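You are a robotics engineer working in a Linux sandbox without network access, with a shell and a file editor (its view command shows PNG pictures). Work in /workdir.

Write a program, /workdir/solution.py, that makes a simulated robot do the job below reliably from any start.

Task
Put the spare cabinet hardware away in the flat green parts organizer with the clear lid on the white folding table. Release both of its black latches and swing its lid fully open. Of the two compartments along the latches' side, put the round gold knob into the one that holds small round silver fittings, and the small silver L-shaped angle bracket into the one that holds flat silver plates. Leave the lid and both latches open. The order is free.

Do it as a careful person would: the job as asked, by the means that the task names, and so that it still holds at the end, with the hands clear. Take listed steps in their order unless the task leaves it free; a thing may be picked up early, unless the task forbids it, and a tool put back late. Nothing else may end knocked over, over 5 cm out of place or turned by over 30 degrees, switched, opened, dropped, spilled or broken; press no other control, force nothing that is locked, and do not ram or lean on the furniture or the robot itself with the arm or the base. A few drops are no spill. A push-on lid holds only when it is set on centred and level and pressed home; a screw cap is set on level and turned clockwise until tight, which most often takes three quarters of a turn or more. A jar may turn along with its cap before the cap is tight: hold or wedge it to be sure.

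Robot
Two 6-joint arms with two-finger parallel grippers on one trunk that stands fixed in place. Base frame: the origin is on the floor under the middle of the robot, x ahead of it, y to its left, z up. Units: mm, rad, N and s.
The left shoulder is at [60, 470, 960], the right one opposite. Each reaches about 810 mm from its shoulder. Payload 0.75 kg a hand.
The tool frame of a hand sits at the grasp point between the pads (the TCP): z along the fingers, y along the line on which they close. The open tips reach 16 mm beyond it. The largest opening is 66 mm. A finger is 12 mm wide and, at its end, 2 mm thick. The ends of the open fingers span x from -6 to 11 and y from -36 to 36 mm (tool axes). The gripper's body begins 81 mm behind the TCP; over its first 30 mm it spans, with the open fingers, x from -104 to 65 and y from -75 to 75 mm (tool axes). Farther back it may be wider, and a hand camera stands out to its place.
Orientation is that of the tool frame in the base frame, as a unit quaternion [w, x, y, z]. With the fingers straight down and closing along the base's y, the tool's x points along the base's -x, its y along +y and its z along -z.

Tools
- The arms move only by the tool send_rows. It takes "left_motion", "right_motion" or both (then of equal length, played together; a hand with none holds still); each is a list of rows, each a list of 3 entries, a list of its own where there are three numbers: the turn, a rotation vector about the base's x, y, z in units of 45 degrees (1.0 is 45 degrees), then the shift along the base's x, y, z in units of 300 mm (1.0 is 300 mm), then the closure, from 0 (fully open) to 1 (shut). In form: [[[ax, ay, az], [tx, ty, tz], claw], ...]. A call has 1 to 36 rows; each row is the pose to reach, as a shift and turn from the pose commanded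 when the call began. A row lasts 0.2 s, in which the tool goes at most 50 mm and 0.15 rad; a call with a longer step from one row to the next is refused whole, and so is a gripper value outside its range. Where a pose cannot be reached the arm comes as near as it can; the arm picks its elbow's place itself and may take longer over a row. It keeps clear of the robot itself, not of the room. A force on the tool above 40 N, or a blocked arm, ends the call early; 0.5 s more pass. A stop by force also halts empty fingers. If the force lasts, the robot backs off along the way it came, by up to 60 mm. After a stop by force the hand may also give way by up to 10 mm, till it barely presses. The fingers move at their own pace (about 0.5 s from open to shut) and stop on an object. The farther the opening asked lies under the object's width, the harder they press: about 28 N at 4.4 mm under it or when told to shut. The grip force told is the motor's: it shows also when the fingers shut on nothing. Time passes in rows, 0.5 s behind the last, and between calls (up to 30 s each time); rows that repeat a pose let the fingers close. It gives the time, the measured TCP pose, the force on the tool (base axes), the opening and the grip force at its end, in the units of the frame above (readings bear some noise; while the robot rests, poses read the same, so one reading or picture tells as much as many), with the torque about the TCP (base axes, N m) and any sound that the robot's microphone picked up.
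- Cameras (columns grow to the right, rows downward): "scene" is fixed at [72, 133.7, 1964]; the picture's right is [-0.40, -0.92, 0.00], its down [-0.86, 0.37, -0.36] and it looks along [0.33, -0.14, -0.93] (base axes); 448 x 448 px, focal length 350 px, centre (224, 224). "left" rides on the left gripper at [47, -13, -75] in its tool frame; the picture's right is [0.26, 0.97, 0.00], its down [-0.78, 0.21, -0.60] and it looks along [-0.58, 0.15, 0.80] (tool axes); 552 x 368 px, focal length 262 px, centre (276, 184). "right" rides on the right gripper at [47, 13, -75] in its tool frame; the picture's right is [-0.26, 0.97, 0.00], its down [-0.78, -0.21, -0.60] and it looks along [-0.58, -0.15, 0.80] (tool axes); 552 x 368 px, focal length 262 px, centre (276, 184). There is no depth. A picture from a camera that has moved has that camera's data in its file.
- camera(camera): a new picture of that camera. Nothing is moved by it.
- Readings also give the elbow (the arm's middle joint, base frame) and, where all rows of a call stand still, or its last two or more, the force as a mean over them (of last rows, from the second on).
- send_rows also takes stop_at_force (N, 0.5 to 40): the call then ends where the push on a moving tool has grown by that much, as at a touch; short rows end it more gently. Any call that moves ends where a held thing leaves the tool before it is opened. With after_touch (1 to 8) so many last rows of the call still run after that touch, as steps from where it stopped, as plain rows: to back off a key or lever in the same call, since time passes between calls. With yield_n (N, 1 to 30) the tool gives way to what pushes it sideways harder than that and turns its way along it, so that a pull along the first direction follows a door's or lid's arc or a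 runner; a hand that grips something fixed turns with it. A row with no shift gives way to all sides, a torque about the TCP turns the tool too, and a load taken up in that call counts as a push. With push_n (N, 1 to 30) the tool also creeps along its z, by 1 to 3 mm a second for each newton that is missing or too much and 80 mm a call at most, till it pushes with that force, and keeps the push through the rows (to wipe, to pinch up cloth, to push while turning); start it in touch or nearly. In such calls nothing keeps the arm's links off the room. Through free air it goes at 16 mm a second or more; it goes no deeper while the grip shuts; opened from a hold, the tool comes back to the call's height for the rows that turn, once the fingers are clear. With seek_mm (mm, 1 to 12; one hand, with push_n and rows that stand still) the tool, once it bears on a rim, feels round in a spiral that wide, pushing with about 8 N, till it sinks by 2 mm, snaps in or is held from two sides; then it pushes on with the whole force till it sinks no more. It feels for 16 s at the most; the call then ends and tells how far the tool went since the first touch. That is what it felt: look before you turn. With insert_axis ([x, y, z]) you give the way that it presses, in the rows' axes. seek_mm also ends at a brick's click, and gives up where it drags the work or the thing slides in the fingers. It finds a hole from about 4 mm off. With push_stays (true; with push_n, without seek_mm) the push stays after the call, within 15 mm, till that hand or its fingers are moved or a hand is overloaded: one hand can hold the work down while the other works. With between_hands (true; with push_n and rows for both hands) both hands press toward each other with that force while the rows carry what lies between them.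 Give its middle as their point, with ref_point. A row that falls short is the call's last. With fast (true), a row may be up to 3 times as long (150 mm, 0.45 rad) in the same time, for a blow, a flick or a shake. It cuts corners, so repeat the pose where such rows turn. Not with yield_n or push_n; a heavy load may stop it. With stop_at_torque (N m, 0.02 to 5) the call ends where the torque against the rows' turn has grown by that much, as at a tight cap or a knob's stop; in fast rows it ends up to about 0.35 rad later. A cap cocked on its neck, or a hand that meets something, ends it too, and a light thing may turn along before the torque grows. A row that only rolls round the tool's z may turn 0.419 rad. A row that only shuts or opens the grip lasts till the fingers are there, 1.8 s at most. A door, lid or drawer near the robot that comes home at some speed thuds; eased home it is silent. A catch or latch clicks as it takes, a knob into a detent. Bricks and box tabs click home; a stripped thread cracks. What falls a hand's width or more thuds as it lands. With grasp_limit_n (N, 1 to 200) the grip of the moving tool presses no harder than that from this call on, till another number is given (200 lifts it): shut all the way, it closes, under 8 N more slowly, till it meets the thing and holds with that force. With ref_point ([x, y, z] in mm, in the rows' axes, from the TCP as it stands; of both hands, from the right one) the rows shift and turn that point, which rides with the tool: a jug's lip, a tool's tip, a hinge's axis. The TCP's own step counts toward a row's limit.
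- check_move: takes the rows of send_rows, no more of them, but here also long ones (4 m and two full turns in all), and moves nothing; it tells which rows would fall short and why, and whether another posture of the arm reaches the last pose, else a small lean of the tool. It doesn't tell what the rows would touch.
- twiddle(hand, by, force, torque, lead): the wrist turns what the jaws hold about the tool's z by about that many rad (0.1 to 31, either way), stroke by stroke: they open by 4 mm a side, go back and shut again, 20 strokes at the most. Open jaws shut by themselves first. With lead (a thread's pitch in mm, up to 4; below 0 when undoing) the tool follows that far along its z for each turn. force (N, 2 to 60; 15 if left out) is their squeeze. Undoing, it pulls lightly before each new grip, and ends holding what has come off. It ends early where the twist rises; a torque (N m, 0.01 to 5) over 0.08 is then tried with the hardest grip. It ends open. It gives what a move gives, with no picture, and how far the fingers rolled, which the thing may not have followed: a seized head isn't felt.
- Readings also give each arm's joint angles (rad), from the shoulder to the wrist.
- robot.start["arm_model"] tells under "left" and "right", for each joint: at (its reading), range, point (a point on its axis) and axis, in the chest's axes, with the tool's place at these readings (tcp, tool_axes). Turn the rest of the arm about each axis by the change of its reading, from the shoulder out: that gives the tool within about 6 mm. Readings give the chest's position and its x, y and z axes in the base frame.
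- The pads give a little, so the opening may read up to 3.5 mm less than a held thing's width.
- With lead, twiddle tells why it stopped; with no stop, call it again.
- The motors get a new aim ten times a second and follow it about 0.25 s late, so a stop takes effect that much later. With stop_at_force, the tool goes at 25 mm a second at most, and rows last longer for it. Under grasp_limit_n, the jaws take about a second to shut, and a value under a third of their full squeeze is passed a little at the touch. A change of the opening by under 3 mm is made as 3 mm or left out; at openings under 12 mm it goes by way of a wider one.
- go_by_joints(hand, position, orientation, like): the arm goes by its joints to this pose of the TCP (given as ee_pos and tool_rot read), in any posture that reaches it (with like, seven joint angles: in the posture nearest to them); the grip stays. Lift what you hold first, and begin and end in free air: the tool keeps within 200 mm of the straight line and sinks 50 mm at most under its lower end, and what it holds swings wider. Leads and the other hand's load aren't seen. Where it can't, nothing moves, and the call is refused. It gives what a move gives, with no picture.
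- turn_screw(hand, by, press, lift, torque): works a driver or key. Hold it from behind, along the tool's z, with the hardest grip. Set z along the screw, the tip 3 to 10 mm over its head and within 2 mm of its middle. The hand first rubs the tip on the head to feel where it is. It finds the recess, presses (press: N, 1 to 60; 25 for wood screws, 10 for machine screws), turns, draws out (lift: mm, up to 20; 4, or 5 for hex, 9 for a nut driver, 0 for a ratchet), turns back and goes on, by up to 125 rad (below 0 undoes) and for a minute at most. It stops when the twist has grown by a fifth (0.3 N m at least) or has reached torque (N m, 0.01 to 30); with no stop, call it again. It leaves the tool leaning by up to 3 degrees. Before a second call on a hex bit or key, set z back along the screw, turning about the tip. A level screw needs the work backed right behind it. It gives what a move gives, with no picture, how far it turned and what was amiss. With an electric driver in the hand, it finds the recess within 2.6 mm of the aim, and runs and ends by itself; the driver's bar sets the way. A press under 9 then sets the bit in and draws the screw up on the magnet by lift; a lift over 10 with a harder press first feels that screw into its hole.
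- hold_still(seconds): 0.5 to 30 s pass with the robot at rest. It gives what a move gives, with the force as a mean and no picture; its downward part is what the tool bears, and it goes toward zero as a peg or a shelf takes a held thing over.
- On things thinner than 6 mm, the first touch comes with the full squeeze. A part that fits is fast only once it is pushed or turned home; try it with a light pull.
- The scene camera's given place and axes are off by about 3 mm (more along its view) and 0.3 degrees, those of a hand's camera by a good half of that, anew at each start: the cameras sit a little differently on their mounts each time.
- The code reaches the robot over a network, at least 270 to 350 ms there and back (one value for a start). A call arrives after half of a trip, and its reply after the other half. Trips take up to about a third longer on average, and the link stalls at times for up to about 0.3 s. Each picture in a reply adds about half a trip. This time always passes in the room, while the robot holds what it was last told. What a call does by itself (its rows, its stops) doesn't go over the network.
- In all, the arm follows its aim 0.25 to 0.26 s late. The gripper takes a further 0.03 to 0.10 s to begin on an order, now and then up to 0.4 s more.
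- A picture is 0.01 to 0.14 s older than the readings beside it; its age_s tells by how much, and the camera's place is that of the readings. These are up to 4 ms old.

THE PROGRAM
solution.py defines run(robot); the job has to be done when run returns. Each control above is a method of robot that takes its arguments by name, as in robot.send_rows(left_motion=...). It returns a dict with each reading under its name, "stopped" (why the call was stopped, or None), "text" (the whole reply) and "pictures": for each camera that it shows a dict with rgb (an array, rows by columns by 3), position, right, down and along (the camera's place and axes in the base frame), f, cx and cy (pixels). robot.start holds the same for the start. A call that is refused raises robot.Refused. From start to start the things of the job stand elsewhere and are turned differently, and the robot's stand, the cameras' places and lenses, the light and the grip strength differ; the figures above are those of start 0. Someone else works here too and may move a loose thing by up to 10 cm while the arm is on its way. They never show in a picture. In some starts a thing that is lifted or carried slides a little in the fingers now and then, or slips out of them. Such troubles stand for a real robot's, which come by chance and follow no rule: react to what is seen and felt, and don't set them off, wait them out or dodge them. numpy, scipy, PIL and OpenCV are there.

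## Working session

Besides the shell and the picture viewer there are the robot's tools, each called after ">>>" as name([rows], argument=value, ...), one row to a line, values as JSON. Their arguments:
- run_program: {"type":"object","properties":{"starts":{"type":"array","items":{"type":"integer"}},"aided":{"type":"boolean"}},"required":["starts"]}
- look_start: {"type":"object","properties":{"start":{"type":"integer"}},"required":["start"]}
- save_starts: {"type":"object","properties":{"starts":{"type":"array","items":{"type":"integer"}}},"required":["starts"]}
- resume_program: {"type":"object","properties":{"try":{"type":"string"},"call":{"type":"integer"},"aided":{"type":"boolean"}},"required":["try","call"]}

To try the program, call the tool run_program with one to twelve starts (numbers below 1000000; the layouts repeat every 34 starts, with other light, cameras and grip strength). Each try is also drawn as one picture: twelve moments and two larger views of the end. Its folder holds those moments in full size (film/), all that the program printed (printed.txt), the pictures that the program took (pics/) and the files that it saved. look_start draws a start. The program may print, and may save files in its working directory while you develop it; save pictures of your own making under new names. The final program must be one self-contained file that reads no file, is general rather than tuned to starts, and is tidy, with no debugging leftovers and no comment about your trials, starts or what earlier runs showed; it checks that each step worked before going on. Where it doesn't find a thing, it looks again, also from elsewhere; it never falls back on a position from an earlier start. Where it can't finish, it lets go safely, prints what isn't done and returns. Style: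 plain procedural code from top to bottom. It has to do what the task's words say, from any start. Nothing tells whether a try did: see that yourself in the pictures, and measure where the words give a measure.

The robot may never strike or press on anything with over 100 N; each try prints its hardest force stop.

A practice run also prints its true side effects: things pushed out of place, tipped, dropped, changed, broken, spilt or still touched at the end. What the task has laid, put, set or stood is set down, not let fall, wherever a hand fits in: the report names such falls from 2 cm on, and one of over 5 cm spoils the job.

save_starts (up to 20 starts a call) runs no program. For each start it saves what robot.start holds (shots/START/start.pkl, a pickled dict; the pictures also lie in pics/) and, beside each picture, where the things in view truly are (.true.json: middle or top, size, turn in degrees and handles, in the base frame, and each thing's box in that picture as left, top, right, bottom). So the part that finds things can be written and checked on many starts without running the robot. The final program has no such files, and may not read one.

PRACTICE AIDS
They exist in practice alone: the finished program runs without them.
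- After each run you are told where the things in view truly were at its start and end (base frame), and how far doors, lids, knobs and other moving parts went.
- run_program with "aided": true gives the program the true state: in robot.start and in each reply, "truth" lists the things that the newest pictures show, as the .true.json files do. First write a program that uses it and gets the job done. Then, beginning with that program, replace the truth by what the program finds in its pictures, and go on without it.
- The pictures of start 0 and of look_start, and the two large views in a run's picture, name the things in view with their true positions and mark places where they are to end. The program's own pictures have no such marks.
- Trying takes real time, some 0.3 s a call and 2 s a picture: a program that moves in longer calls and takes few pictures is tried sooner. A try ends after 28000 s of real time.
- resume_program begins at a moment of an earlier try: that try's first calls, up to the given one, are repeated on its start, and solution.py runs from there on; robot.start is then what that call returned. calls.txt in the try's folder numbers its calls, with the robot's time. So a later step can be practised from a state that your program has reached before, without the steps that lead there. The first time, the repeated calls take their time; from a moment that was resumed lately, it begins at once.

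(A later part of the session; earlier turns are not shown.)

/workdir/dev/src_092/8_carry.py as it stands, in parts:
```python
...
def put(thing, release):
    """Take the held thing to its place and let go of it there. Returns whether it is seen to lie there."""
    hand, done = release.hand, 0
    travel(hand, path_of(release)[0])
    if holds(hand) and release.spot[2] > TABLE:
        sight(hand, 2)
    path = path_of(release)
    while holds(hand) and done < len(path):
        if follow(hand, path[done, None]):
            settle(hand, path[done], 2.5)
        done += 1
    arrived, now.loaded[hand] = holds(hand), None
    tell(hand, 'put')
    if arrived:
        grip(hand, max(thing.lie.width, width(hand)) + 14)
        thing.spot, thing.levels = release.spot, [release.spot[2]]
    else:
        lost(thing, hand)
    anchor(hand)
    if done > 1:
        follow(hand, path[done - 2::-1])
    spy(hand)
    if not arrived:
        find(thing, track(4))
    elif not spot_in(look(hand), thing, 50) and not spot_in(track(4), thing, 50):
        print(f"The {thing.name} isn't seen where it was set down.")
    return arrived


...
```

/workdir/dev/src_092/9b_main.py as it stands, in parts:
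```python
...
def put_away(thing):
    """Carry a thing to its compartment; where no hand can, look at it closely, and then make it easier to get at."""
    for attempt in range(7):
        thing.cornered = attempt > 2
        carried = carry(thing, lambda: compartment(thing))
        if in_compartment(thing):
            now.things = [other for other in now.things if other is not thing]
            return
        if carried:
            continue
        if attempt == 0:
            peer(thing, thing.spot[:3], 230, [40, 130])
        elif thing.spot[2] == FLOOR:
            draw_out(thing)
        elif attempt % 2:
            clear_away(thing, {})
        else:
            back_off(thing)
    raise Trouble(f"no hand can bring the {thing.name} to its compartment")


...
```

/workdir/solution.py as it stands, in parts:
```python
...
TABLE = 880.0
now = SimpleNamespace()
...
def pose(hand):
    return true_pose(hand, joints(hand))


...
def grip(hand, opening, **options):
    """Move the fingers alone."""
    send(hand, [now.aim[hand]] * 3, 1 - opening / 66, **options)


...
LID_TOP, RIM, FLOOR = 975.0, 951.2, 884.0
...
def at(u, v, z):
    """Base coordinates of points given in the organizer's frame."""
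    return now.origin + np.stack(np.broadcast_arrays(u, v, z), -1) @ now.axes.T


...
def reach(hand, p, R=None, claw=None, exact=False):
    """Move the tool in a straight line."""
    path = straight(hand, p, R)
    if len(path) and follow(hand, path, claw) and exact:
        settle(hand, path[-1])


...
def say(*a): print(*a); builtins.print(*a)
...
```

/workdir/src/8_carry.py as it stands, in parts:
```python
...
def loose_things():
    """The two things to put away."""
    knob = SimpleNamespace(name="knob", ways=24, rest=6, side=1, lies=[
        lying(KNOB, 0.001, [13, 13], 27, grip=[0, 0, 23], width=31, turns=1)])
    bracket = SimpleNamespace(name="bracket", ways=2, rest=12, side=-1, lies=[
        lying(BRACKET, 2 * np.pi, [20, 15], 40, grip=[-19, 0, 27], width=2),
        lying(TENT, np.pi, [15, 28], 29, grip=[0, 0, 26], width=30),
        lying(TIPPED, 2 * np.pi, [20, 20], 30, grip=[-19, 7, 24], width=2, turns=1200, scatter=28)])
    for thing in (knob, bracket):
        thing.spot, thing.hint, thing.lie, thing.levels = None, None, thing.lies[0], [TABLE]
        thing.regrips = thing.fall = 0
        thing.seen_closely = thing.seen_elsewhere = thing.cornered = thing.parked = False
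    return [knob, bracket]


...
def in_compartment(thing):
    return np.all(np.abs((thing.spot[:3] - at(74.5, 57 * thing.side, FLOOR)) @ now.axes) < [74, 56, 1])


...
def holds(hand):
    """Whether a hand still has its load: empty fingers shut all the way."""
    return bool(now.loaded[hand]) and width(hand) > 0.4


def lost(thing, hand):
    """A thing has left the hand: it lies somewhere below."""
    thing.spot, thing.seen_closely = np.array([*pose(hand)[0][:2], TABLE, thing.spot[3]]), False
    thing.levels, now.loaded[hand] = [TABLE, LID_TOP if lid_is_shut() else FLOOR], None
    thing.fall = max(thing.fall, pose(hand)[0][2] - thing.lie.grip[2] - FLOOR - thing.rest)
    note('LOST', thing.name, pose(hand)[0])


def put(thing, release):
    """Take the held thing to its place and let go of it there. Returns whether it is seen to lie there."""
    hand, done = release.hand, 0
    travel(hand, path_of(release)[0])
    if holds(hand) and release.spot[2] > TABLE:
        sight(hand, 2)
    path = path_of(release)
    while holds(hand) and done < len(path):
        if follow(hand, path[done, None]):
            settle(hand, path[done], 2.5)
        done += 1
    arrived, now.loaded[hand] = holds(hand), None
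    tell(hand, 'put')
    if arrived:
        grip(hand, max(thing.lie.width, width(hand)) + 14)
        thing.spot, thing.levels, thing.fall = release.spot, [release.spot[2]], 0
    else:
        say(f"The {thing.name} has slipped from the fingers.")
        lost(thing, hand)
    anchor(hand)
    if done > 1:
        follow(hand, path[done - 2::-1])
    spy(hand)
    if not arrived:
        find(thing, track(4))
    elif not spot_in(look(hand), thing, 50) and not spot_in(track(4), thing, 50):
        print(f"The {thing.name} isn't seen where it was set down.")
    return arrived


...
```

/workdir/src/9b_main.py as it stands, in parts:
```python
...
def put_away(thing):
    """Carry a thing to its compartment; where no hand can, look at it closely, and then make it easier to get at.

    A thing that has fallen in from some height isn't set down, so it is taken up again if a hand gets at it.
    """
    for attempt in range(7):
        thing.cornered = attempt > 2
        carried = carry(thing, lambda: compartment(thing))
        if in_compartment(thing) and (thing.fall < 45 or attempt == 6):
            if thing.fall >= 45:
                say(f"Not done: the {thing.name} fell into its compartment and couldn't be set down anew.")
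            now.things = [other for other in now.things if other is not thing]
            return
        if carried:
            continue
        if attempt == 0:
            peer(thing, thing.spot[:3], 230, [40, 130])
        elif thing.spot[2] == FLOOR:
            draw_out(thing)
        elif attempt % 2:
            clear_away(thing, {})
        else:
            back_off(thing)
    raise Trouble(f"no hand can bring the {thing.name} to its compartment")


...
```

```bash
cd /workdir; python - <<'E'
def rep(a,b):
    global s
    assert s.count(a)==1,(a,s.count(a)); s=s.replace(a,b)
p='src/8_carry.py'; s=open(p).read()
rep('''        thing.spot, thing.hint, thing.lie, thing.levels = None, None, thing.lies[0], [TABLE]
        thing.regrips = thing.fall = 0
''','''        thing.spot, thing.hint, thing.lie, thing.levels, thing.regrips = None, None, thing.lies[0], [TABLE], 0
''')
rep('''    thing.fall = max(thing.fall, pose(hand)[0][2] - thing.lie.grip[2] - FLOOR - thing.rest)
''','')
rep('''thing.spot, thing.levels, thing.fall = release.spot, [release.spot[2]], 0''','''thing.spot, thing.levels = release.spot, [release.spot[2]]''')
open(p,'w').write(s)
p='src/9b_main.py'; s=open(p).read()
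rep('''    """Carry a thing to its compartment; where no hand can, look at it closely, and then make it easier to get at.

    A thing that has fallen in from some height isn't set down, so it is taken up again if a hand gets at it.
    """
''','''    """Carry a thing to its compartment; where no hand can, look at it closely, and then make it easier to get at."""
''')
rep('''        if in_compartment(thing) and (thing.fall < 45 or attempt == 6):
            if thing.fall >= 45:
                say(f"Not done: the {thing.name} fell into its compartment and couldn't be set down anew.")
''','''        if in_compartment(thing):
            if not carried:
                say(f"Not done: the {thing.name} isn't set down; it fell into its compartment, out of the hands' reach.")
''')
open(p,'w').write(s)
E
./mkfinal; python dev/chk.py solution.py; diff <(cat dev/src_092/[0-9]*.py) <(cat src/[0-9]*.py)
```

```text
2272 lines; longest 123
undefined: set()
1497c1497
<         thing.spot, thing.lie, thing.levels, thing.regrips = None, thing.lies[0], [TABLE], 0
---
>         thing.spot, thing.hint, thing.lie, thing.levels, thing.regrips = None, None, thing.lies[0], [TABLE], 0
1546a1547,1548
>         elif area > 0:
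>             thing.hint = spot
1575c1577
<     """Find a thing in a scene picture, or else by sweeping round its place, or its fellow's, with a hand's camera."""
---
>     """Find a thing in a scene picture, or else by sweeping round its likeliest place with a hand's camera."""
1578c1580
<     known = [other.spot[:3] for other in [thing] + now.things if other.spot is not None]
---
>     known = [spot[:3] for spot in [thing.spot, thing.hint] + [other.spot for other in now.things] if spot is not None]
1581c1583
<     places = [centre] * 2 * (thing.spot is not None) + list(places[off_organizer(places)])
---
>     places = [centre] * 2 * bool(known) + list(places[off_organizer(places)])
1745a1748
>         say(f"The {thing.name} has slipped from the fingers.")
2198a2202,2203
>             if not carried:
>                 say(f"Not done: the {thing.name} isn't set down; it fell into its compartment, out of the hands' reach.")
```

```bash
cd /workdir; python - <<'E'
def rep(a,b):
    global s
    assert s.count(a)==1,(a,s.count(a)); s=s.replace(a,b)
p='src/8_carry.py'; s=open(p).read()
rep('''thing.seen_closely = thing.seen_elsewhere = thing.cornered = thing.parked = False''','''thing.seen_closely = thing.seen_elsewhere = thing.cornered = thing.parked = thing.slipped = False''')
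rep('''    arrived, now.loaded[hand] = holds(hand), None
''','''    arrived, now.loaded[hand] = holds(hand), None
    thing.slipped = not arrived
''')
open(p,'w').write(s)
p='src/9b_main.py'; s=open(p).read()
rep('''            if not carried:
                say(f"Not done: the {thing.name} isn't set down; it fell into its compartment, out of the hands' reach.")
''','''            if thing.slipped:
                say(f"Not done: the {thing.name} has fallen into its compartment instead of being set down.")
''')
open(p,'w').write(s)
E
./mkfinal; python dev/chk.py solution.py; cp solution.py dev/final_d.py; rm -rf dev/src_d; cp -r src dev/src_d; grep -n "truth\|pickle\|open(\|spy\|note(\|tell(" solution.py | head; python -m pyflakes solution.py 2>/dev/null | head
```

```text
2273 lines; longest 120
undefined: set()
```

>>> run_program(starts=[6120,6121,6122,6123,6124,6125,6126,6127,6128,6129,6130,6131])

```text
start 6120: the program ran to its end; ended at 499 s after 252 calls; force stops 0; side effects: none; picture: runs/099_start6120/film.png
truly, at the start (base frame, mm): organizer left latch middle [516.0, 66.0, 957.0], turned to 0.0 degrees (shut 0.0, open 60.0); organizer right latch middle [386.0, 71.0, 957.0], turned to 0.0 degrees (shut 0.0, open 60.0); organizer lid middle [445.0, -89.0, 970.0], turned to -0.0 degrees (shut 0.0, open 105.0); brass cabinet knob middle [444.0, 148.0, 893.0], turned 87.0 degrees; angle bracket middle [509.0, 147.0, 900.0], turned -115.0 degrees; organizer's front left compartment top [505.0, -17.0, 884.0], turned 180.0 degrees; impact driver middle [480.0, -350.0, 1018.0], turned 10.0 degrees; green parts cup middle [420.0, 410.0, 935.0], turned -90.0 degrees; cam fitting middle [405.0, 425.0, 890.0], turned -95.0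 degrees; twist drill bit middle [400.0, -520.0, 884.0], turned -90.0 degrees; cam fitting middle [435.0, 425.0, 890.0], turned -93.0 degrees; impact driver chuck middle [559.0, -336.0, 1071.0], turned to 0.0 degrees (shut 0.0, open 360.0); cam fitting middle [436.0, 394.0, 890.0], turned -93.0 degrees; carpenter pencil middle [417.0, 330.0, 883.0], turned 0.0 degrees; impact driver battery middle [485.0, -349.0, 908.0], turned 10.0 degrees; plinth clip pack middle [500.0, 540.0, 896.0], turned 0.0 degrees
truly, at the end (base frame, mm): organizer left latch middle [485.0, 122.0, 941.0], turned to 60.0 degrees (shut 0.0, open 60.0); organizer right latch middle [356.0, 112.0, 941.0], turned to 60.0 degrees (shut 0.0, open 60.0); organizer lid middle [451.0, -279.0, 1107.0], turned to 102.5 degrees (shut 0.0, open 105.0); brass cabinet knob middle [373.0, 3.0, 897.0], turned 95.0 degrees; organizer's front right compartment top [372.0, 2.0, 884.0], turned -174.0 degrees; angle bracket middle [487.0, 12.0, 907.0], turned -117.0 degrees; organizer's front left compartment top [486.0, 11.0, 884.0], turned -174.0 degrees; green parts cup middle [420.0, 410.0, 935.0], turned -90.0 degrees; twist drill bit middle [400.0, -520.0, 884.0], turned -90.0 degrees; cam fitting middle [405.0, 425.0, 890.0], turned -95.0 degrees; impact driver middle [480.0, -350.0, 1018.0], turned 10.0 degrees; cam fitting middle [435.0, 425.0, 890.0], turned -93.0 degrees; plinth clip pack middle [500.0, 540.0, 896.0], turned 0.0 degrees; impact driver chuck middle [559.0, -336.0, 1071.0], turned to 0.0 degrees (shut 0.0, open 360.0); carpenter pencil middle [418.0, 330.0, 883.0], turned 0.0 degrees; lid middle [650.0, -540.0, 1120.0], turned -90.0 degrees
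truly, parts that move: organizer left latch turns from 0 (shut) to 60 (open) degrees: 0 at the start, 0 to 60 on the way, 60 at the end; organizer right latch turns from 0 (shut) to 60 (open) degrees: 0 at the start, 0 to 60 on the way, 60 at the end; organizer lid turns from 0 (shut) to 105 (open) degrees: -0 at the start, -0 to 102.5 on the way, 102.5 at the end; impact driver chuck turns from 0 (shut) to 360 (open) degrees: 0 at the start, 0 to 0 on the way, 0 at the end; impact driver battery release catch turns from 0 (shut) to 14 (open) degrees: -0 at the start, -0 to -0 on the way, -0 at the end; open hinge carton front flap turns from 0 (shut) to 120 (open) degrees: 62 at the start, 61.3 to 62 on the way, 61.3 at the end; open hinge carton right flap turns from 0 (shut) to 120 (open) degrees: 92 at the start, 92 to 92.1 on the way, 92.1 at the end; impact driver direction switch slides from 0 (shut) to 7 (open) mm: 0 at the start, 0 to 0 on the way, 0 at the end

start 6121: the program ran to its end; ended at 392 s after 218 calls; force stops 0; side effects: none; picture: runs/099_start6121/film.png
truly, at the start (base frame, mm): organizer left latch middle [467.0, 89.0, 957.0], turned to 0.0 degrees (shut 0.0, open 60.0); organizer right latch middle [337.0, 79.0, 957.0], turned to 0.0 degrees (shut 0.0, open 60.0); organizer lid middle [414.0, -73.0, 970.0], turned to -0.0 degrees (shut 0.0, open 105.0); brass cabinet knob middle [405.0, 222.0, 893.0], turned 88.0 degrees; organizer's front right compartment top [351.0, -3.0, 884.0], turned -174.0 degrees; angle bracket middle [339.0, 206.0, 900.0], turned -102.0 degrees; green parts cup middle [370.0, 460.0, 935.0], turned -90.0 degrees; impact driver middle [430.0, -300.0, 1018.0], turned 10.0 degrees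; cam fitting middle [355.0, 475.0, 890.0], turned -95.0 degrees; cam fitting middle [354.0, 446.0, 890.0], turned -88.0 degrees; impact driver trigger middle [463.0, -294.0, 1025.0], slid to -0.0 (shut 0.0, open 8.0); twist drill bit middle [350.0, -470.0, 884.0], turned -90.0 degrees; cam fitting middle [385.0, 475.0, 890.0], turned -93.0 degrees; cam fitting middle [386.0, 444.0, 890.0], turned -93.0 degrees; impact driver chuck middle [509.0, -286.0, 1071.0], turned to 0.0 degrees (shut 0.0, open 360.0); carpenter pencil middle [367.0, 380.0, 883.0], turned 0.0 degrees
truly, at the end (base frame, mm): organizer left latch middle [411.0, 143.0, 941.0], turned to 60.0 degrees (shut 0.0, open 60.0); organizer right latch middle [283.0, 121.0, 941.0], turned to 60.0 degrees (shut 0.0, open 60.0); organizer lid middle [416.0, -266.0, 1105.0], turned to 105.0 degrees (shut 0.0, open 105.0); brass cabinet knob middle [305.0, 9.0, 897.0], turned 44.0 degrees; organizer's front right compartment top [310.0, 13.0, 884.0], turned -168.0 degrees; angle bracket middle [423.0, 34.0, 909.0], turned -138.0 degrees; organizer's front left compartment top [422.0, 32.0, 884.0], turned -168.0 degrees; green parts cup middle [370.0, 460.0, 935.0], turned -90.0 degrees; twist drill bit middle [350.0, -470.0, 884.0], turned -90.0 degrees; impact driver middle [430.0, -300.0, 1018.0], turned 10.0 degrees; plinth clip pack middle [450.0, 590.0, 896.0], turned 0.0 degrees; lid middle [600.0, -490.0, 1120.0], turned -90.0 degrees; carpenter pencil middle [367.0, 380.0, 883.0], turned 0.0 degrees; impact driver chuck middle [509.0, -286.0, 1071.0], turned to 0.0 degrees (shut 0.0, open 360.0); water bottle middle [600.0, -490.0, 1001.0], turned -90.0 degrees; impact driver battery middle [435.0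, -299.0, 908.0], turned 10.0 degrees
truly, parts that move: organizer left latch turns from 0 (shut) to 60 (open) degrees: 0 at the start, 0 to 60 on the way, 60 at the end; organizer right latch turns from 0 (shut) to 60 (open) degrees: 0 at the start, 0 to 60 on the way, 60 at the end; organizer lid turns from 0 (shut) to 105 (open) degrees: -0 at the start, -0 to 105 on the way, 105 at the end; impact driver trigger slides from 0 (shut) to 8 (open) mm: -0 at the start, -0 to -0 on the way, -0 at the end; impact driver chuck turns from 0 (shut) to 360 (open) degrees: 0 at the start, 0 to 0 on the way, 0 at the end; impact driver battery release catch turns from 0 (shut) to 14 (open) degrees: -0 at the start, -0 to -0 on the way, -0 at the end

start 6122: the program ran to its end; ended at 638 s after 337 calls; force stops 2, the hardest at 40 N; side effects: none; picture: runs/099_start6122/film.png
truly, at the start (base frame, mm): organizer left latch middle [550.0, -3.0, 957.0], turned to 0.0 degrees (shut 0.0, open 60.0); organizer right latch middle [421.0, 12.0, 957.0], turned to 0.0 degrees (shut 0.0, open 60.0); organizer lid middle [467.0, -152.0, 970.0], turned to -0.0 degrees (shut 0.0, open 105.0); brass cabinet knob middle [387.0, 104.0, 893.0], turned -83.0 degrees; organizer's front right compartment top [419.0, -72.0, 884.0], turned 175.0 degrees; angle bracket middle [303.0, 110.0, 900.0], turned 112.0 degrees; organizer's front left compartment top [533.0, -85.0, 884.0], turned 175.0 degrees; impact driver middle [380.0, -400.0, 1018.0], turned 10.0 degrees; impact driver chuck middle [459.0, -386.0, 1071.0], turned to 0.0 degrees (shut 0.0, open 360.0); green parts cup middle [320.0, 360.0, 935.0], turned -90.0 degrees; impact driver battery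 middle [385.0, -399.0, 908.0], turned 10.0 degrees; lid middle [550.0, -590.0, 1120.0], turned -90.0 degrees; plinth clip pack middle [400.0, 490.0, 896.0], turned 0.0 degrees; cam fitting middle [305.0, 375.0, 890.0], turned -95.0 degrees; cam fitting middle [335.0, 375.0, 890.0], turned -93.0 degrees; twist drill bit middle [300.0, -570.0, 884.0], turned -90.0 degrees
truly, at the end (base frame, mm): organizer left latch middle [508.0, 64.0, 941.0], turned to 60.0 degrees (shut 0.0, open 60.0); organizer right latch middle [378.0, 56.0, 941.0], turned to 60.0 degrees (shut 0.0, open 60.0); organizer lid middle [465.0, -343.0, 1105.0], turned to 104.9 degrees (shut 0.0, open 105.0); brass cabinet knob middle [399.0, -53.0, 897.0], turned 6.0 degrees; organizer's front right compartment top [392.0, -54.0, 884.0], turned -175.0 degrees; angle bracket middle [507.0, -54.0, 909.0], turned 105.0 degrees; organizer's front left compartment top [506.0, -48.0, 884.0], turned -175.0 degrees; impact driver middle [380.0, -400.0, 1018.0], turned 10.0 degrees; impact driver direction switch middle [391.0, -402.0, 1039.0], slid to 0.0 (shut 0.0, open 7.0); impact driver chuck middle [459.0, -386.0, 1071.0], turned to 0.0 degrees (shut 0.0, open 360.0); twist drill bit middle [300.0, -570.0, 884.0], turned -90.0 degrees; green parts cup middle [320.0, 360.0, 935.0], turned -90.0 degrees; plinth clip pack middle [400.0, 490.0, 896.0], turned 0.0 degrees; impact driver battery middle [385.0, -399.0, 908.0], turned 10.0 degrees; water bottle middle [550.0, -590.0, 1001.0], turned -90.0 degrees; carpenter pencil middle [318.0, 280.0, 883.0], turned 0.0 degrees
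truly, parts that move: organizer left latch turns from 0 (shut) to 60 (open) degrees: 0 at the start, 0 to 60 on the way, 60 at the end; organizer right latch turns from 0 (shut) to 60 (open) degrees: 0 at the start, 0 to 60 on the way, 60 at the end; organizer lid turns from 0 (shut) to 105 (open) degrees: -0 at the start, -0 to 104.9 on the way, 104.9 at the end; impact driver chuck turns from 0 (shut) to 360 (open) degrees: 0 at the start, 0 to 0 on the way, 0 at the end; impact driver battery release catch turns from 0 (shut) to 14 (open) degrees: -0 at the start, -0 to -0 on the way, -0 at the end; impact driver direction switch slides from 0 (shut) to 7 (open) mm: 0 at the start, 0 to 0 on the way, 0 at the end

start 6123: the program ran to its end; ended at 710 s after 347 calls; force stops 0; side effects: none; picture: runs/099_start6123/film.png
truly, at the start (base frame, mm): organizer left latch middle [600.0, -196.0, 957.0], turned to 0.0 degrees (shut 0.0, open 60.0); organizer right latch middle [518.0, -96.0, 957.0], turned to 0.0 degrees (shut 0.0, open 60.0); organizer lid middle [437.0, -246.0, 970.0], turned to -0.0 degrees (shut 0.0, open 105.0); brass cabinet knob middle [444.0, 15.0, 893.0], turned -28.0 degrees; angle bracket middle [345.0, 3.0, 900.0], turned -180.0 degrees; organizer's front left compartment top [531.0, -243.0, 884.0], turned 131.0 degrees; impact driver middle [430.0, -500.0, 1018.0], turned 10.0 degrees; impact driver chuck middle [509.0, -486.0, 1071.0], turned to 0.0 degrees (shut 0.0, open 360.0); impact driver battery middle [435.0, -499.0, 908.0], turned 10.0 degrees; door damper middle [390.0, -364.0, 891.0], turned 131.0 degrees; plinth clip pack middle [450.0, 390.0, 896.0], turned 0.0 degrees; impact driver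 battery release catch middle [494.0, -489.0, 908.0], turned to -0.0 degrees (shut 0.0, open 14.0); green parts cup middle [370.0, 260.0, 935.0], turned -90.0 degrees; fluted dowel middle [330.0, -291.0, 889.0], turned 134.0 degrees; door damper middle [439.0, -324.0, 891.0], turned 133.0 degrees; fluted dowel middle [301.0, -254.0, 889.0], turned 127.0 degrees
truly, at the end (base frame, mm): organizer left latch middle [571.0, -93.0, 941.0], turned to 60.0 degrees (shut 0.0, open 60.0); organizer right latch middle [460.0, -25.0, 941.0], turned to 60.0 degrees (shut 0.0, open 60.0); organizer lid middle [306.0, -404.0, 1105.0], turned to 105.0 degrees (shut 0.0, open 105.0); brass cabinet knob middle [413.0, -127.0, 897.0], turned 17.0 degrees; organizer's front right compartment top [409.0, -124.0, 884.0], turned 151.0 degrees; angle bracket middle [509.0, -184.0, 909.0], turned -106.0 degrees; organizer's front left compartment top [507.0, -184.0, 884.0], turned 151.0 degrees; impact driver middle [430.0, -500.0, 1018.0], turned 10.0 degrees; impact driver chuck middle [509.0, -486.0, 1071.0], turned to 0.0 degrees (shut 0.0, open 360.0); twist drill bit middle [350.0, -670.0, 884.0], turned -90.0 degrees; impact driver battery middle [435.0, -499.0, 908.0], turned 10.0 degrees; impact driver battery release catch middle [494.0, -489.0, 908.0], turned to -0.0 degrees (shut 0.0, open 14.0); lid middle [600.0, -690.0, 1120.0], turned -90.0 degrees; door damper middle [417.0, -341.0, 891.0], turned 148.0 degrees; fluted dowel middle [335.0, -287.0, 889.0], turned 152.0 degrees; plinth clip pack middle [450.0, 390.0, 896.0], turned 0.0 degrees
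truly, parts that move: organizer left latch turns from 0 (shut) to 60 (open) degrees: 0 at the start, 0 to 60 on the way, 60 at the end; organizer right latch turns from 0 (shut) to 60 (open) degrees: 0 at the start, 0 to 60 on the way, 60 at the end; organizer lid turns from 0 (shut) to 105 (open) degrees: -0 at the start, -0 to 105 on the way, 105 at the end; impact driver chuck turns from 0 (shut) to 360 (open) degrees: 0 at the start, 0 to 0 on the way, 0 at the end; impact driver battery release catch turns from 0 (shut) to 14 (open) degrees: -0 at the start, -0 to -0 on the way, -0 at the end; impact driver direction switch slides from 0 (shut) to 7 (open) mm: 0 at the start, 0 to 0 on the way, 0 at the end

start 6124: the program ran to its end; ended at 528 s after 280 calls; force stops 0; side effects: none; picture: runs/099_start6124/film.png
truly, at the start (base frame, mm): organizer left latch middle [362.0, -49.0, 957.0], turned to 0.0 degrees (shut 0.0, open 60.0); organizer right latch middle [484.0, -93.0, 957.0], turned to 0.0 degrees (shut 0.0, open 60.0); organizer lid middle [476.0, 77.0, 970.0], turned to -0.0 degrees (shut 0.0, open 105.0); brass cabinet knob middle [393.0, 317.0, 893.0], turned 60.0 degrees; organizer's front right compartment top [505.0, -12.0, 884.0], turned -18.0 degrees; angle bracket middle [340.0, 320.0, 900.0], turned -90.0 degrees; green parts cup middle [370.0, 560.0, 935.0], turned -90.0 degrees; carpenter pencil middle [367.0, 480.0, 883.0], turned 0.0 degrees; cam fitting middle [354.0, 546.0, 890.0], turned -88.0 degrees; cam fitting middle [386.0, 544.0, 890.0], turned -93.0 degrees; cam fitting middle [355.0, 575.0, 890.0], turned -95.0 degrees; twist drill bit middle [350.0, -370.0, 884.0], turned -90.0 degrees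; cup hinge middle [400.0, 400.0, 888.0], turned -30.0 degrees; cam fitting middle [385.0, 575.0, 890.0], turned -93.0 degrees; lid middle [600.0, -390.0, 1120.0], turned -90.0 degrees; impact driver middle [430.0, -200.0, 1018.0], turned 10.0 degrees
truly, at the end (base frame, mm): organizer left latch middle [282.0, -25.0, 941.0], turned to 60.0 degrees (shut 0.0, open 60.0); organizer right latch middle [382.0, -108.0, 941.0], turned to 60.0 degrees (shut 0.0, open 60.0); organizer lid middle [590.0, 244.0, 1105.0], turned to 105.0 degrees (shut 0.0, open 105.0); brass cabinet knob middle [442.0, -15.0, 897.0], turned -29.0 degrees; organizer's front right compartment top [447.0, -17.0, 884.0], turned -38.0 degrees; angle bracket middle [357.0, 48.0, 909.0], turned -138.0 degrees; organizer's front left compartment top [359.0, 55.0, 884.0], turned -38.0 degrees; green parts cup middle [370.0, 560.0, 935.0], turned -90.0 degrees; carpenter pencil middle [367.0, 480.0, 883.0], turned 0.0 degrees; cup hinge middle [400.0, 400.0, 888.0], turned -30.0 degrees; twist drill bit middle [350.0, -370.0, 884.0], turned -90.0 degrees; hinge pack middle [560.0, 475.0, 919.0], turned 9.0 degrees; hinge pack middle [540.0, 452.0, 893.0], turned 1.0 degrees; impact driver middle [430.0, -200.0, 1018.0], turned 10.0 degrees
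truly, parts that move: organizer left latch turns from 0 (shut) to 60 (open) degrees: 0 at the start, 0 to 60 on the way, 60 at the end; organizer right latch turns from 0 (shut) to 60 (open) degrees: 0 at the start, 0 to 60 on the way, 60 at the end; organizer lid turns from 0 (shut) to 105 (open) degrees: -0 at the start, -0 to 105 on the way, 105 at the end; impact driver chuck turns from 0 (shut) to 360 (open) degrees: 0 at the start, 0 to 0 on the way, 0 at the end; impact driver battery release catch turns from 0 (shut) to 14 (open) degrees: -0 at the start, -0 to -0 on the way, -0 at the end; impact driver direction switch slides from 0 (shut) to 7 (open) mm: 0 at the start, 0 to 0 on the way, 0 at the end; impact driver trigger slides from 0 (shut) to 8 (open) mm: -0 at the start, -0 to -0 on the way, -0 at the end

start 6125: the program ran to its end; ended at 744 s after 426 calls; force stops 3, the hardest at 51 N; side effects: none; picture: runs/099_start6125/film.png
truly, at the start (base frame, mm): organizer left latch middle [538.0, 50.0, 957.0], turned to 0.0 degrees (shut 0.0, open 60.0); organizer right latch middle [409.0, 42.0, 957.0], turned to 0.0 degrees (shut 0.0, open 60.0); organizer lid middle [483.0, -111.0, 970.0], turned to -0.0 degrees (shut 0.0, open 105.0); brass cabinet knob middle [393.0, 126.0, 893.0], turned 7.0 degrees; organizer's front right compartment top [422.0, -41.0, 884.0], turned -175.0 degrees; angle bracket middle [324.0, 111.0, 900.0], turned -96.0 degrees; impact driver middle [430.0, -400.0, 1018.0], turned 10.0 degrees; impact driver chuck middle [509.0, -386.0, 1071.0], turned to 0.0 degrees (shut 0.0, open 360.0); green parts cup middle [370.0, 360.0, 935.0], turned -90.0 degrees; cam fitting middle [355.0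, 375.0, 890.0], turned -95.0 degrees; impact driver battery middle [435.0, -399.0, 908.0], turned 10.0 degrees; twist drill bit middle [350.0, -570.0, 884.0], turned -90.0 degrees; cam fitting middle [385.0, 375.0, 890.0], turned -93.0 degrees; plinth clip pack middle [450.0, 490.0, 896.0], turned 0.0 degrees; cam fitting middle [354.0, 346.0, 890.0], turned -88.0 degrees; cam fitting middle [386.0, 344.0, 890.0], turned -93.0 degrees
truly, at the end (base frame, mm): organizer left latch middle [545.0, 101.0, 941.0], turned to 60.0 degrees (shut 0.0, open 60.0); organizer right latch middle [416.0, 106.0, 941.0], turned to 60.0 degrees (shut 0.0, open 60.0); organizer lid middle [463.0, -300.0, 1105.0], turned to 105.0 degrees (shut 0.0, open 105.0); brass cabinet knob middle [416.0, -7.0, 897.0], turned -161.0 degrees; organizer's front right compartment top [419.0, -5.0, 884.0], turned 180.0 degrees; angle bracket middle [509.0, -10.0, 907.0], turned -160.0 degrees; organizer's front left compartment top [533.0, -10.0, 884.0], turned 180.0 degrees; impact driver middle [430.0, -400.0, 1018.0], turned 10.0 degrees; twist drill bit middle [350.0, -570.0, 884.0], turned -90.0 degrees; impact driver chuck middle [509.0, -386.0, 1071.0], turned to 0.0 degrees (shut 0.0, open 360.0); green parts cup middle [370.0, 360.0, 935.0], turned -90.0 degrees; impact driver battery middle [435.0, -399.0, 908.0], turned 10.0 degrees; plinth clip pack middle [450.0, 490.0, 896.0], turned 0.0 degrees; water bottle middle [600.0, -590.0, 1001.0], turned -90.0 degrees
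truly, parts that move: organizer left latch turns from 0 (shut) to 60 (open) degrees: 0 at the start, 0 to 60 on the way, 60 at the end; organizer right latch turns from 0 (shut) to 60 (open) degrees: 0 at the start, 0 to 60 on the way, 60 at the end; organizer lid turns from 0 (shut) to 105 (open) degrees: -0 at the start, -0 to 105 on the way, 105 at the end; impact driver chuck turns from 0 (shut) to 360 (open) degrees: 0 at the start, 0 to 0 on the way, 0 at the end; impact driver direction switch slides from 0 (shut) to 7 (open) mm: 0 at the start, 0 to 0 on the way, 0 at the end; impact driver trigger slides from 0 (shut) to 8 (open) mm: -0 at the start, -0 to -0 on the way, -0 at the end; impact driver battery release catch turns from 0 (shut) to 14 (open) degrees: -0 at the start, -0 to -0 on the way, -0 at the end; open hinge carton front flap turns from 0 (shut) to 120 (open) degrees: 62 at the start, 60.4 to 62 on the way, 60.4 at the end

start 6126: the program ran to its end; ended at 323 s after 188 calls; force stops 0; side effects: none; picture: runs/099_start6126/film.png
truly, at the start (base frame, mm): organizer left latch middle [227.0, 199.0, 957.0], turned to 0.0 degrees (shut 0.0, open 60.0); organizer right latch middle [246.0, 70.0, 957.0], turned to 0.0 degrees (shut 0.0, open 60.0); organizer lid middle [392.0, 158.0, 970.0], turned to -0.0 degrees (shut 0.0, open 105.0); brass cabinet knob middle [357.0, 351.0, 893.0], turned -66.0 degrees; angle bracket middle [281.0, 337.0, 900.0], turned -54.0 degrees; organizer's front left compartment top [310.0, 203.0, 884.0], turned -80.0 degrees; green parts cup middle [320.0, 610.0, 935.0], turned -90.0 degrees; cup hinge middle [350.0, 450.0, 888.0], turned -30.0 degrees; carpenter pencil middle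 [317.0, 530.0, 883.0], turned 0.0 degrees; cam fitting middle [305.0, 625.0, 890.0], turned -95.0 degrees; cam fitting middle [335.0, 625.0, 890.0], turned -93.0 degrees; twist drill bit middle [300.0, -320.0, 884.0], turned -90.0 degrees; hinge pack middle [510.0, 525.0, 919.0], turned 9.0 degrees; hinge pack middle [490.0, 502.0, 893.0], turned 1.0 degrees; water bottle middle [550.0, -340.0, 1001.0], turned -90.0 degrees; hinge pack middle [520.0, 550.0, 893.0], turned 3.0 degrees
truly, at the end (base frame, mm): organizer left latch middle [211.0, 229.0, 941.0], turned to 60.0 degrees (shut 0.0, open 60.0); organizer right latch middle [222.0, 100.0, 941.0], turned to 60.0 degrees (shut 0.0, open 60.0); organizer lid middle [619.0, 198.0, 1105.0], turned to 105.0 degrees (shut 0.0, open 105.0); brass cabinet knob middle [330.0, 112.0, 897.0], turned -43.0 degrees; organizer's front right compartment top [332.0, 117.0, 884.0], turned -83.0 degrees; angle bracket middle [325.0, 229.0, 907.0], turned -136.0 degrees; organizer's front left compartment top [323.0, 231.0, 884.0], turned -83.0 degrees; green parts cup middle [320.0, 610.0, 935.0], turned -90.0 degrees; cam fitting middle [305.0, 625.0, 890.0], turned -95.0 degrees; carpenter pencil middle [317.0, 530.0, 883.0], turned 0.0 degrees; cam fitting middle [335.0, 625.0, 890.0], turned -93.0 degrees; cup hinge middle [350.0, 450.0, 888.0], turned -30.0 degrees; plinth clip pack middle [400.0, 740.0, 896.0], turned 0.0 degrees; hinge pack middle [510.0, 525.0, 919.0], turned 9.0 degrees; hinge pack middle [490.0, 502.0, 893.0], turned 1.0 degrees; twist drill bit middle [300.0, -320.0, 884.0], turned -90.0 degrees
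truly, parts that move: organizer left latch turns from 0 (shut) to 60 (open) degrees: 0 at the start, 0 to 60 on the way, 60 at the end; organizer right latch turns from 0 (shut) to 60 (open) degrees: 0 at the start, 0 to 60 on the way, 60 at the end; organizer lid turns from 0 (shut) to 105 (open) degrees: -0 at the start, -0 to 105 on the way, 105 at the end; impact driver chuck turns from 0 (shut) to 360 (open) degrees: 0 at the start, 0 to 0 on the way, 0 at the end

start 6127: the program ran to its end; ended at 552 s after 263 calls; force stops 0; side effects: none; picture: runs/099_start6127/film.png
truly, at the start (base frame, mm): organizer left latch middle [419.0, -166.0, 957.0], turned to 0.0 degrees (shut 0.0, open 60.0); organizer right latch middle [548.0, -179.0, 957.0], turned to 0.0 degrees (shut 0.0, open 60.0); organizer lid middle [500.0, -16.0, 970.0], turned to -0.0 degrees (shut 0.0, open 105.0); brass cabinet knob middle [458.0, 212.0, 893.0], turned -1.0 degrees; angle bracket middle [323.0, 211.0, 900.0], turned -96.0 degrees; green parts cup middle [370.0, 460.0, 935.0], turned -90.0 degrees; impact driver middle [430.0, -300.0, 1018.0], turned 10.0 degrees; cam fitting middle [355.0, 475.0, 890.0], turned -95.0 degrees; cam fitting middle [354.0, 446.0, 890.0], turned -88.0 degrees; twist drill bit middle [350.0, -470.0, 884.0], turned -90.0 degrees; cam fitting middle [385.0, 475.0, 890.0], turned -93.0 degrees; cam fitting middle [386.0, 444.0, 890.0], turned -93.0 degrees; impact driver chuck middle [509.0, -286.0, 1071.0], turned to 0.0 degrees (shut 0.0, open 360.0); carpenter pencil middle [367.0, 380.0, 883.0], turned 0.0 degrees; lid middle [600.0, -490.0, 1120.0], turned -90.0 degrees; plinth clip pack middle [450.0, 590.0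, 896.0], turned 0.0 degrees
truly, at the end (base frame, mm): organizer left latch middle [347.0, -154.0, 941.0], turned to 60.0 degrees (shut 0.0, open 60.0); organizer right latch middle [470.0, -196.0, 941.0], turned to 60.0 degrees (shut 0.0, open 60.0); organizer lid middle [540.0, 207.0, 1105.0], turned to 105.0 degrees (shut 0.0, open 105.0); brass cabinet knob middle [495.0, -91.0, 897.0], turned -125.0 degrees; organizer's front right compartment top [499.0, -89.0, 884.0], turned -17.0 degrees; angle bracket middle [391.0, -49.0, 907.0], turned -137.0 degrees; organizer's front left compartment top [391.0, -52.0, 884.0], turned -17.0 degrees; green parts cup middle [370.0, 460.0, 935.0], turned -90.0 degrees; cam fitting middle [385.0, 475.0, 890.0], turned -93.0 degrees; twist drill bit middle [350.0, -470.0, 884.0], turned -90.0 degrees; impact driver middle [430.0, -300.0, 1018.0], turned 10.0 degrees; carpenter pencil middle [368.0, 380.0, 883.0], turned 0.0 degrees; impact driver chuck middle [509.0, -286.0, 1071.0], turned to 0.0 degrees (shut 0.0, open 360.0); cup hinge middle [400.0, 300.0, 888.0], turned -30.0 degrees; impact driver battery middle [435.0, -299.0, 908.0], turned 10.0 degrees
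truly, parts that move: organizer left latch turns from 0 (shut) to 60 (open) degrees: 0 at the start, 0 to 60 on the way, 60 at the end; organizer right latch turns from 0 (shut) to 60 (open) degrees: 0 at the start, 0 to 60 on the way, 60 at the end; organizer lid turns from 0 (shut) to 105 (open) degrees: -0 at the start, -0 to 105 on the way, 105 at the end; impact driver chuck turns from 0 (shut) to 360 (open) degrees: 0 at the start, 0 to 0 on the way, 0 at the end; impact driver battery release catch turns from 0 (shut) to 14 (open) degrees: -0 at the start, -0 to -0 on the way, -0 at the end; impact driver direction switch slides from 0 (shut) to 7 (open) mm: 0 at the start, 0 to 0 on the way, 0 at the end; impact driver trigger slides from 0 (shut) to 8 (open) mm: -0 at the start, -0 to -0 on the way, -0 at the end

start 6128: the program ran to its end; ended at 604 s after 304 calls; force stops 0; side effects: none; picture: runs/099_start6128/film.png
truly, at the start (base frame, mm): organizer left latch middle [402.0, -182.0, 957.0], turned to 0.0 degrees (shut 0.0, open 60.0); organizer right latch middle [529.0, -206.0, 957.0], turned to 0.0 degrees (shut 0.0, open 60.0); organizer lid middle [494.0, -39.0, 970.0], turned to -0.0 degrees (shut 0.0, open 105.0); brass cabinet knob middle [385.0, 214.0, 893.0], turned -7.0 degrees; angle bracket middle [331.0, 214.0, 900.0], turned -58.0 degrees; organizer's front left compartment top [425.0, -101.0, 884.0], turned -9.0 degrees; green parts cup middle [370.0, 460.0, 935.0], turned -90.0 degrees; impact driver middle [430.0, -300.0, 1018.0], turned 10.0 degrees; cam fitting middle [355.0, 475.0, 890.0], turned -95.0 degrees; cam fitting middle [354.0, 446.0, 890.0], turned -88.0 degrees; twist drill bit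 middle [350.0, -470.0, 884.0], turned -90.0 degrees; cam fitting middle [385.0, 475.0, 890.0], turned -93.0 degrees; cam fitting middle [386.0, 444.0, 890.0], turned -93.0 degrees; impact driver chuck middle [509.0, -286.0, 1071.0], turned to 0.0 degrees (shut 0.0, open 360.0); carpenter pencil middle [367.0, 380.0, 883.0], turned 0.0 degrees; lid middle [600.0, -490.0, 1120.0], turned -90.0 degrees
truly, at the end (base frame, mm): organizer left latch middle [322.0, -146.0, 941.0], turned to 60.0 degrees (shut 0.0, open 60.0); organizer right latch middle [430.0, -217.0, 941.0], turned to 60.0 degrees (shut 0.0, open 60.0); organizer lid middle [598.0, 156.0, 1105.0], turned to 105.0 degrees (shut 0.0, open 105.0); brass cabinet knob middle [481.0, -121.0, 897.0], turned 148.0 degrees; organizer's front right compartment top [485.0, -120.0, 884.0], turned -31.0 degrees; angle bracket middle [388.0, -62.0, 907.0], turned -161.0 degrees; organizer's front left compartment top [390.0, -57.0, 884.0], turned -31.0 degrees; green parts cup middle [370.0, 460.0, 935.0], turned -90.0 degrees; cam fitting middle [355.0, 475.0, 890.0], turned -95.0 degrees; twist drill bit middle [350.0, -470.0, 884.0], turned -90.0 degrees; cam fitting middle [354.0, 446.0, 890.0], turned -88.0 degrees; cam fitting middle [385.0, 475.0, 890.0], turned -93.0 degrees; cam fitting middle [386.0, 444.0, 890.0], turned -93.0 degrees; plinth clip pack middle [450.0, 590.0, 896.0], turned 0.0 degrees; impact driver middle [430.0, -300.0, 1018.0], turned 10.0 degrees; carpenter pencil middle [367.0, 380.0, 883.0], turned 0.0 degrees
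truly, parts that move: organizer left latch turns from 0 (shut) to 60 (open) degrees: 0 at the start, 0 to 60 on the way, 60 at the end; organizer right latch turns from 0 (shut) to 60 (open) degrees: 0 at the start, 0 to 60 on the way, 60 at the end; organizer lid turns from 0 (shut) to 105 (open) degrees: -0 at the start, -0 to 105 on the way, 105 at the end; impact driver chuck turns from 0 (shut) to 360 (open) degrees: 0 at the start, 0 to 0 on the way, 0 at the end; impact driver battery release catch turns from 0 (shut) to 14 (open) degrees: -0 at the start, -0 to -0 on the way, -0 at the end; impact driver direction switch slides from 0 (shut) to 7 (open) mm: 0 at the start, 0 to 0 on the way, 0 at the end; impact driver trigger slides from 0 (shut) to 8 (open) mm: -0 at the start, -0 to -0 on the way, -0 at the end

start 6129: the program ran to its end; ended at 413 s after 204 calls; force stops 0; side effects: none; picture: runs/099_start6129/film.png
truly, at the start (base frame, mm): organizer left latch middle [543.0, 87.0, 957.0], turned to 0.0 degrees (shut 0.0, open 60.0); organizer right latch middle [415.0, 70.0, 957.0], turned to 0.0 degrees (shut 0.0, open 60.0); organizer lid middle [500.0, -78.0, 970.0], turned to -0.0 degrees (shut 0.0, open 105.0); brass cabinet knob middle [473.0, 177.0, 893.0], turned -84.0 degrees; organizer's front right compartment top [433.0, -12.0, 884.0], turned -171.0 degrees; angle bracket middle [405.0, 159.0, 900.0], turned 152.0 degrees; organizer's front left compartment top [546.0, 3.0, 884.0], turned -171.0 degrees; impact driver middle [480.0, -350.0, 1018.0], turned 10.0 degrees; green parts cup middle [420.0, 410.0, 935.0], turned -90.0 degrees; impact driver trigger middle [513.0, -344.0, 1025.0], slid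 to -0.0 (shut 0.0, open 8.0); twist drill bit middle [400.0, -520.0, 884.0], turned -90.0 degrees; cam fitting middle [435.0, 425.0, 890.0], turned -93.0 degrees; impact driver chuck middle [559.0, -336.0, 1071.0], turned to 0.0 degrees (shut 0.0, open 360.0); cam fitting middle [436.0, 394.0, 890.0], turned -93.0 degrees; carpenter pencil middle [417.0, 330.0, 883.0], turned 0.0 degrees; impact driver battery middle [485.0, -349.0, 908.0], turned 10.0 degrees
truly, at the end (base frame, mm): organizer left latch middle [516.0, 127.0, 941.0], turned to 60.0 degrees (shut 0.0, open 60.0); organizer right latch middle [388.0, 104.0, 941.0], turned to 60.0 degrees (shut 0.0, open 60.0); organizer lid middle [522.0, -282.0, 1105.0], turned to 105.0 degrees (shut 0.0, open 105.0); brass cabinet knob middle [414.0, 1.0, 897.0], turned -83.0 degrees; organizer's front right compartment top [415.0, -4.0, 884.0], turned -168.0 degrees; angle bracket middle [520.0, 18.0, 909.0], turned -125.0 degrees; organizer's front left compartment top [528.0, 16.0, 884.0], turned -168.0 degrees; twist drill bit middle [400.0, -520.0, 884.0], turned -90.0 degrees; impact driver middle [480.0, -350.0, 1018.0], turned 10.0 degrees; impact driver trigger middle [513.0, -344.0, 1025.0], slid to -0.0 (shut 0.0, open 8.0); carpenter pencil middle [417.0, 330.0, 883.0], turned 0.0 degrees; impact driver chuck middle [559.0, -336.0, 1071.0], turned to 0.0 degrees (shut 0.0, open 360.0); lid middle [650.0, -540.0, 1120.0], turned -90.0 degrees; impact driver battery middle [485.0, -349.0, 908.0], turned 10.0 degrees
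truly, parts that move: organizer left latch turns from 0 (shut) to 60 (open) degrees: 0 at the start, 0 to 60 on the way, 60 at the end; organizer right latch turns from 0 (shut) to 60 (open) degrees: 0 at the start, 0 to 60 on the way, 60 at the end; organizer lid turns from 0 (shut) to 105 (open) degrees: -0 at the start, -0 to 105 on the way, 105 at the end; impact driver trigger slides from 0 (shut) to 8 (open) mm: -0 at the start, -0 to -0 on the way, -0 at the end; impact driver chuck turns from 0 (shut) to 360 (open) degrees: 0 at the start, 0 to 0 on the way, 0 at the end; impact driver battery release catch turns from 0 (shut) to 14 (open) degrees: -0 at the start, -0 to -0 on the way, -0 at the end

start 6130: the program ran to its end; ended at 347 s after 190 calls; force stops 0; side effects: none; picture: runs/099_start6130/film.png
truly, at the start (base frame, mm): organizer left latch middle [269.0, -178.0, 957.0], turned to 0.0 degrees (shut 0.0, open 60.0); organizer right latch middle [283.0, -307.0, 957.0], turned to 0.0 degrees (shut 0.0, open 60.0); organizer lid middle [433.0, -226.0, 970.0], turned to -0.0 degrees (shut 0.0, open 105.0); brass cabinet knob middle [329.0, -11.0, 893.0], turned -70.0 degrees; organizer's front right compartment top [365.0, -291.0, 884.0], turned -82.0 degrees; angle bracket middle [299.0, 52.0, 900.0], turned 164.0 degrees; organizer's front left compartment top [353.0, -177.0, 884.0], turned -82.0 degrees; impact driver middle [380.0, -450.0, 1018.0], turned 10.0 degrees; impact driver chuck middle [459.0, -436.0, 1071.0], turned to 0.0 degrees (shut 0.0, open 360.0); impact driver battery middle [385.0, -449.0, 908.0], turned 10.0 degrees; plinth clip pack middle [400.0, 440.0, 896.0], turned 0.0 degrees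; green parts cup middle [320.0, 310.0, 935.0], turned -90.0 degrees; impact driver battery release catch middle [444.0, -439.0, 908.0], turned to -0.0 degrees (shut 0.0, open 14.0); lid middle [550.0, -640.0, 1120.0], turned -90.0 degrees; cam fitting middle [305.0, 325.0, 890.0], turned -95.0 degrees; cam fitting middle [335.0, 325.0, 890.0], turned -93.0 degrees
truly, at the end (base frame, mm): organizer left latch middle [254.0, -182.0, 941.0], turned to 60.0 degrees (shut 0.0, open 60.0); organizer right latch middle [265.0, -312.0, 941.0], turned to 60.0 degrees (shut 0.0, open 60.0); organizer lid middle [661.0, -212.0, 1105.0], turned to 105.0 degrees (shut 0.0, open 105.0); brass cabinet knob middle [377.0, -294.0, 897.0], turned -88.0 degrees; organizer's front right compartment top [375.0, -294.0, 884.0], turned -83.0 degrees; angle bracket middle [364.0, -179.0, 906.0], turned -173.0 degrees; organizer's front left compartment top [365.0, -181.0, 884.0], turned -83.0 degrees; impact driver middle [380.0, -450.0, 1018.0], turned 10.0 degrees; impact driver chuck middle [459.0, -436.0, 1071.0], turned to 0.0 degrees (shut 0.0, open 360.0); twist drill bit middle [300.0, -620.0, 884.0], turned -90.0 degrees; lid middle [550.0, -640.0, 1120.0], turned -90.0 degrees; impact driver battery middle [385.0, -449.0, 908.0], turned 10.0 degrees; plinth clip pack middle [400.0, 440.0, 896.0], turned 0.0 degrees; impact driver battery release catch middle [444.0, -439.0, 908.0], turned to -0.0 degrees (shut 0.0, open 14.0); green parts cup middle [320.0, 310.0, 935.0], turned -90.0 degrees; water bottle middle [550.0, -640.0, 1001.0], turned -90.0 degrees
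truly, parts that move: organizer left latch turns from 0 (shut) to 60 (open) degrees: 0 at the start, 0 to 60 on the way, 60 at the end; organizer right latch turns from 0 (shut) to 60 (open) degrees: 0 at the start, 0 to 60 on the way, 60 at the end; organizer lid turns from 0 (shut) to 105 (open) degrees: -0 at the start, -0 to 105 on the way, 105 at the end; impact driver chuck turns from 0 (shut) to 360 (open) degrees: 0 at the start, 0 to 0 on the way, 0 at the end; impact driver battery release catch turns from 0 (shut) to 14 (open) degrees: -0 at the start, -0 to -0 on the way, -0 at the end; impact driver trigger slides from 0 (shut) to 8 (open) mm: -0 at the start, -0 to -0 on the way, -0 at the end; impact driver direction switch slides from 0 (shut) to 7 (open) mm: 0 at the start, 0 to 0 on the way, 0 at the end

start 6131: the program ran to its end; ended at 765 s after 352 calls; force stops 0; side effects: none; picture: runs/099_start6131/film.png
truly, at the start (base frame, mm): organizer left latch middle [328.0, -107.0, 957.0], turned to 0.0 degrees (shut 0.0, open 60.0); organizer right latch middle [457.0, -117.0, 957.0], turned to 0.0 degrees (shut 0.0, open 60.0); organizer lid middle [406.0, 45.0, 970.0], turned to -0.0 degrees (shut 0.0, open 105.0); brass cabinet knob middle [382.0, 277.0, 893.0], turned -122.0 degrees; organizer's front right compartment top [456.0, -33.0, 884.0], turned -3.0 degrees; angle bracket middle [311.0, 272.0, 900.0], turned 131.0 degrees; green parts cup middle [320.0, 510.0, 935.0], turned -90.0 degrees; lid middle [550.0, -440.0, 1120.0], turned -90.0 degrees; impact driver middle [380.0, -250.0, 1018.0], turned 10.0 degrees; cam fitting middle [304.0, 496.0, 890.0], turned -88.0 degrees; cam fitting middle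 [336.0, 494.0, 890.0], turned -93.0 degrees; cam fitting middle [305.0, 525.0, 890.0], turned -95.0 degrees; cam fitting middle [335.0, 525.0, 890.0], turned -93.0 degrees; carpenter pencil middle [317.0, 430.0, 883.0], turned 0.0 degrees; twist drill bit middle [300.0, -420.0, 884.0], turned -90.0 degrees; impact driver chuck middle [459.0, -236.0, 1071.0], turned to 0.0 degrees (shut 0.0, open 360.0)
truly, at the end (base frame, mm): organizer left latch middle [297.0, -123.0, 941.0], turned to 60.0 degrees (shut 0.0, open 60.0); organizer right latch middle [427.0, -134.0, 941.0], turned to 60.0 degrees (shut 0.0, open 60.0); organizer lid middle [397.0, 271.0, 1106.0], turned to 104.0 degrees (shut 0.0, open 105.0); brass cabinet knob middle [418.0, -22.0, 897.0], turned 81.0 degrees; organizer's front right compartment top [428.0, -23.0, 884.0], turned -3.0 degrees; angle bracket middle [319.0, -16.0, 909.0], turned 134.0 degrees; organizer's front left compartment top [315.0, -12.0, 884.0], turned -3.0 degrees; green parts cup middle [320.0, 510.0, 935.0], turned -90.0 degrees; cam fitting middle [305.0, 525.0, 890.0], turned -95.0 degrees; cam fitting middle [335.0, 525.0, 890.0], turned -93.0 degrees; twist drill bit middle [300.0, -420.0, 884.0], turned -90.0 degrees; plinth clip pack middle [400.0, 640.0, 896.0], turned 0.0 degrees; carpenter pencil middle [317.0, 430.0, 883.0], turned 0.0 degrees; impact driver middle [380.0, -250.0, 1018.0], turned 10.0 degrees; cup hinge middle [350.0, 350.0, 888.0], turned -30.0 degrees; water bottle middle [550.0, -440.0, 1001.0], turned -90.0 degrees
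truly, parts that move: organizer left latch turns from 0 (shut) to 60 (open) degrees: 0 at the start, 0 to 60 on the way, 60 at the end; organizer right latch turns from 0 (shut) to 60 (open) degrees: 0 at the start, 0 to 60 on the way, 60 at the end; organizer lid turns from 0 (shut) to 105 (open) degrees: -0 at the start, -0 to 104 on the way, 104 at the end; impact driver chuck turns from 0 (shut) to 360 (open) degrees: 0 at the start, 0 to 0 on the way, 0 at the end; open hinge carton front flap turns from 0 (shut) to 120 (open) degrees: 62 at the start, 61.2 to 62 on the way, 61.2 at the end; open hinge carton right flap turns from 0 (shut) to 120 (open) degrees: 92 at the start, 92 to 92.1 on the way, 92.1 at the end; impact driver battery release catch turns from 0 (shut) to 14 (open) degrees: -0 at the start, -0 to -0 on the way, -0 at the end; impact driver direction switch slides from 0 (shut) to 7 (open) mm: 0 at the start, 0 to 0 on the way, 0 at the end
The knob has slipped from the fingers.
```

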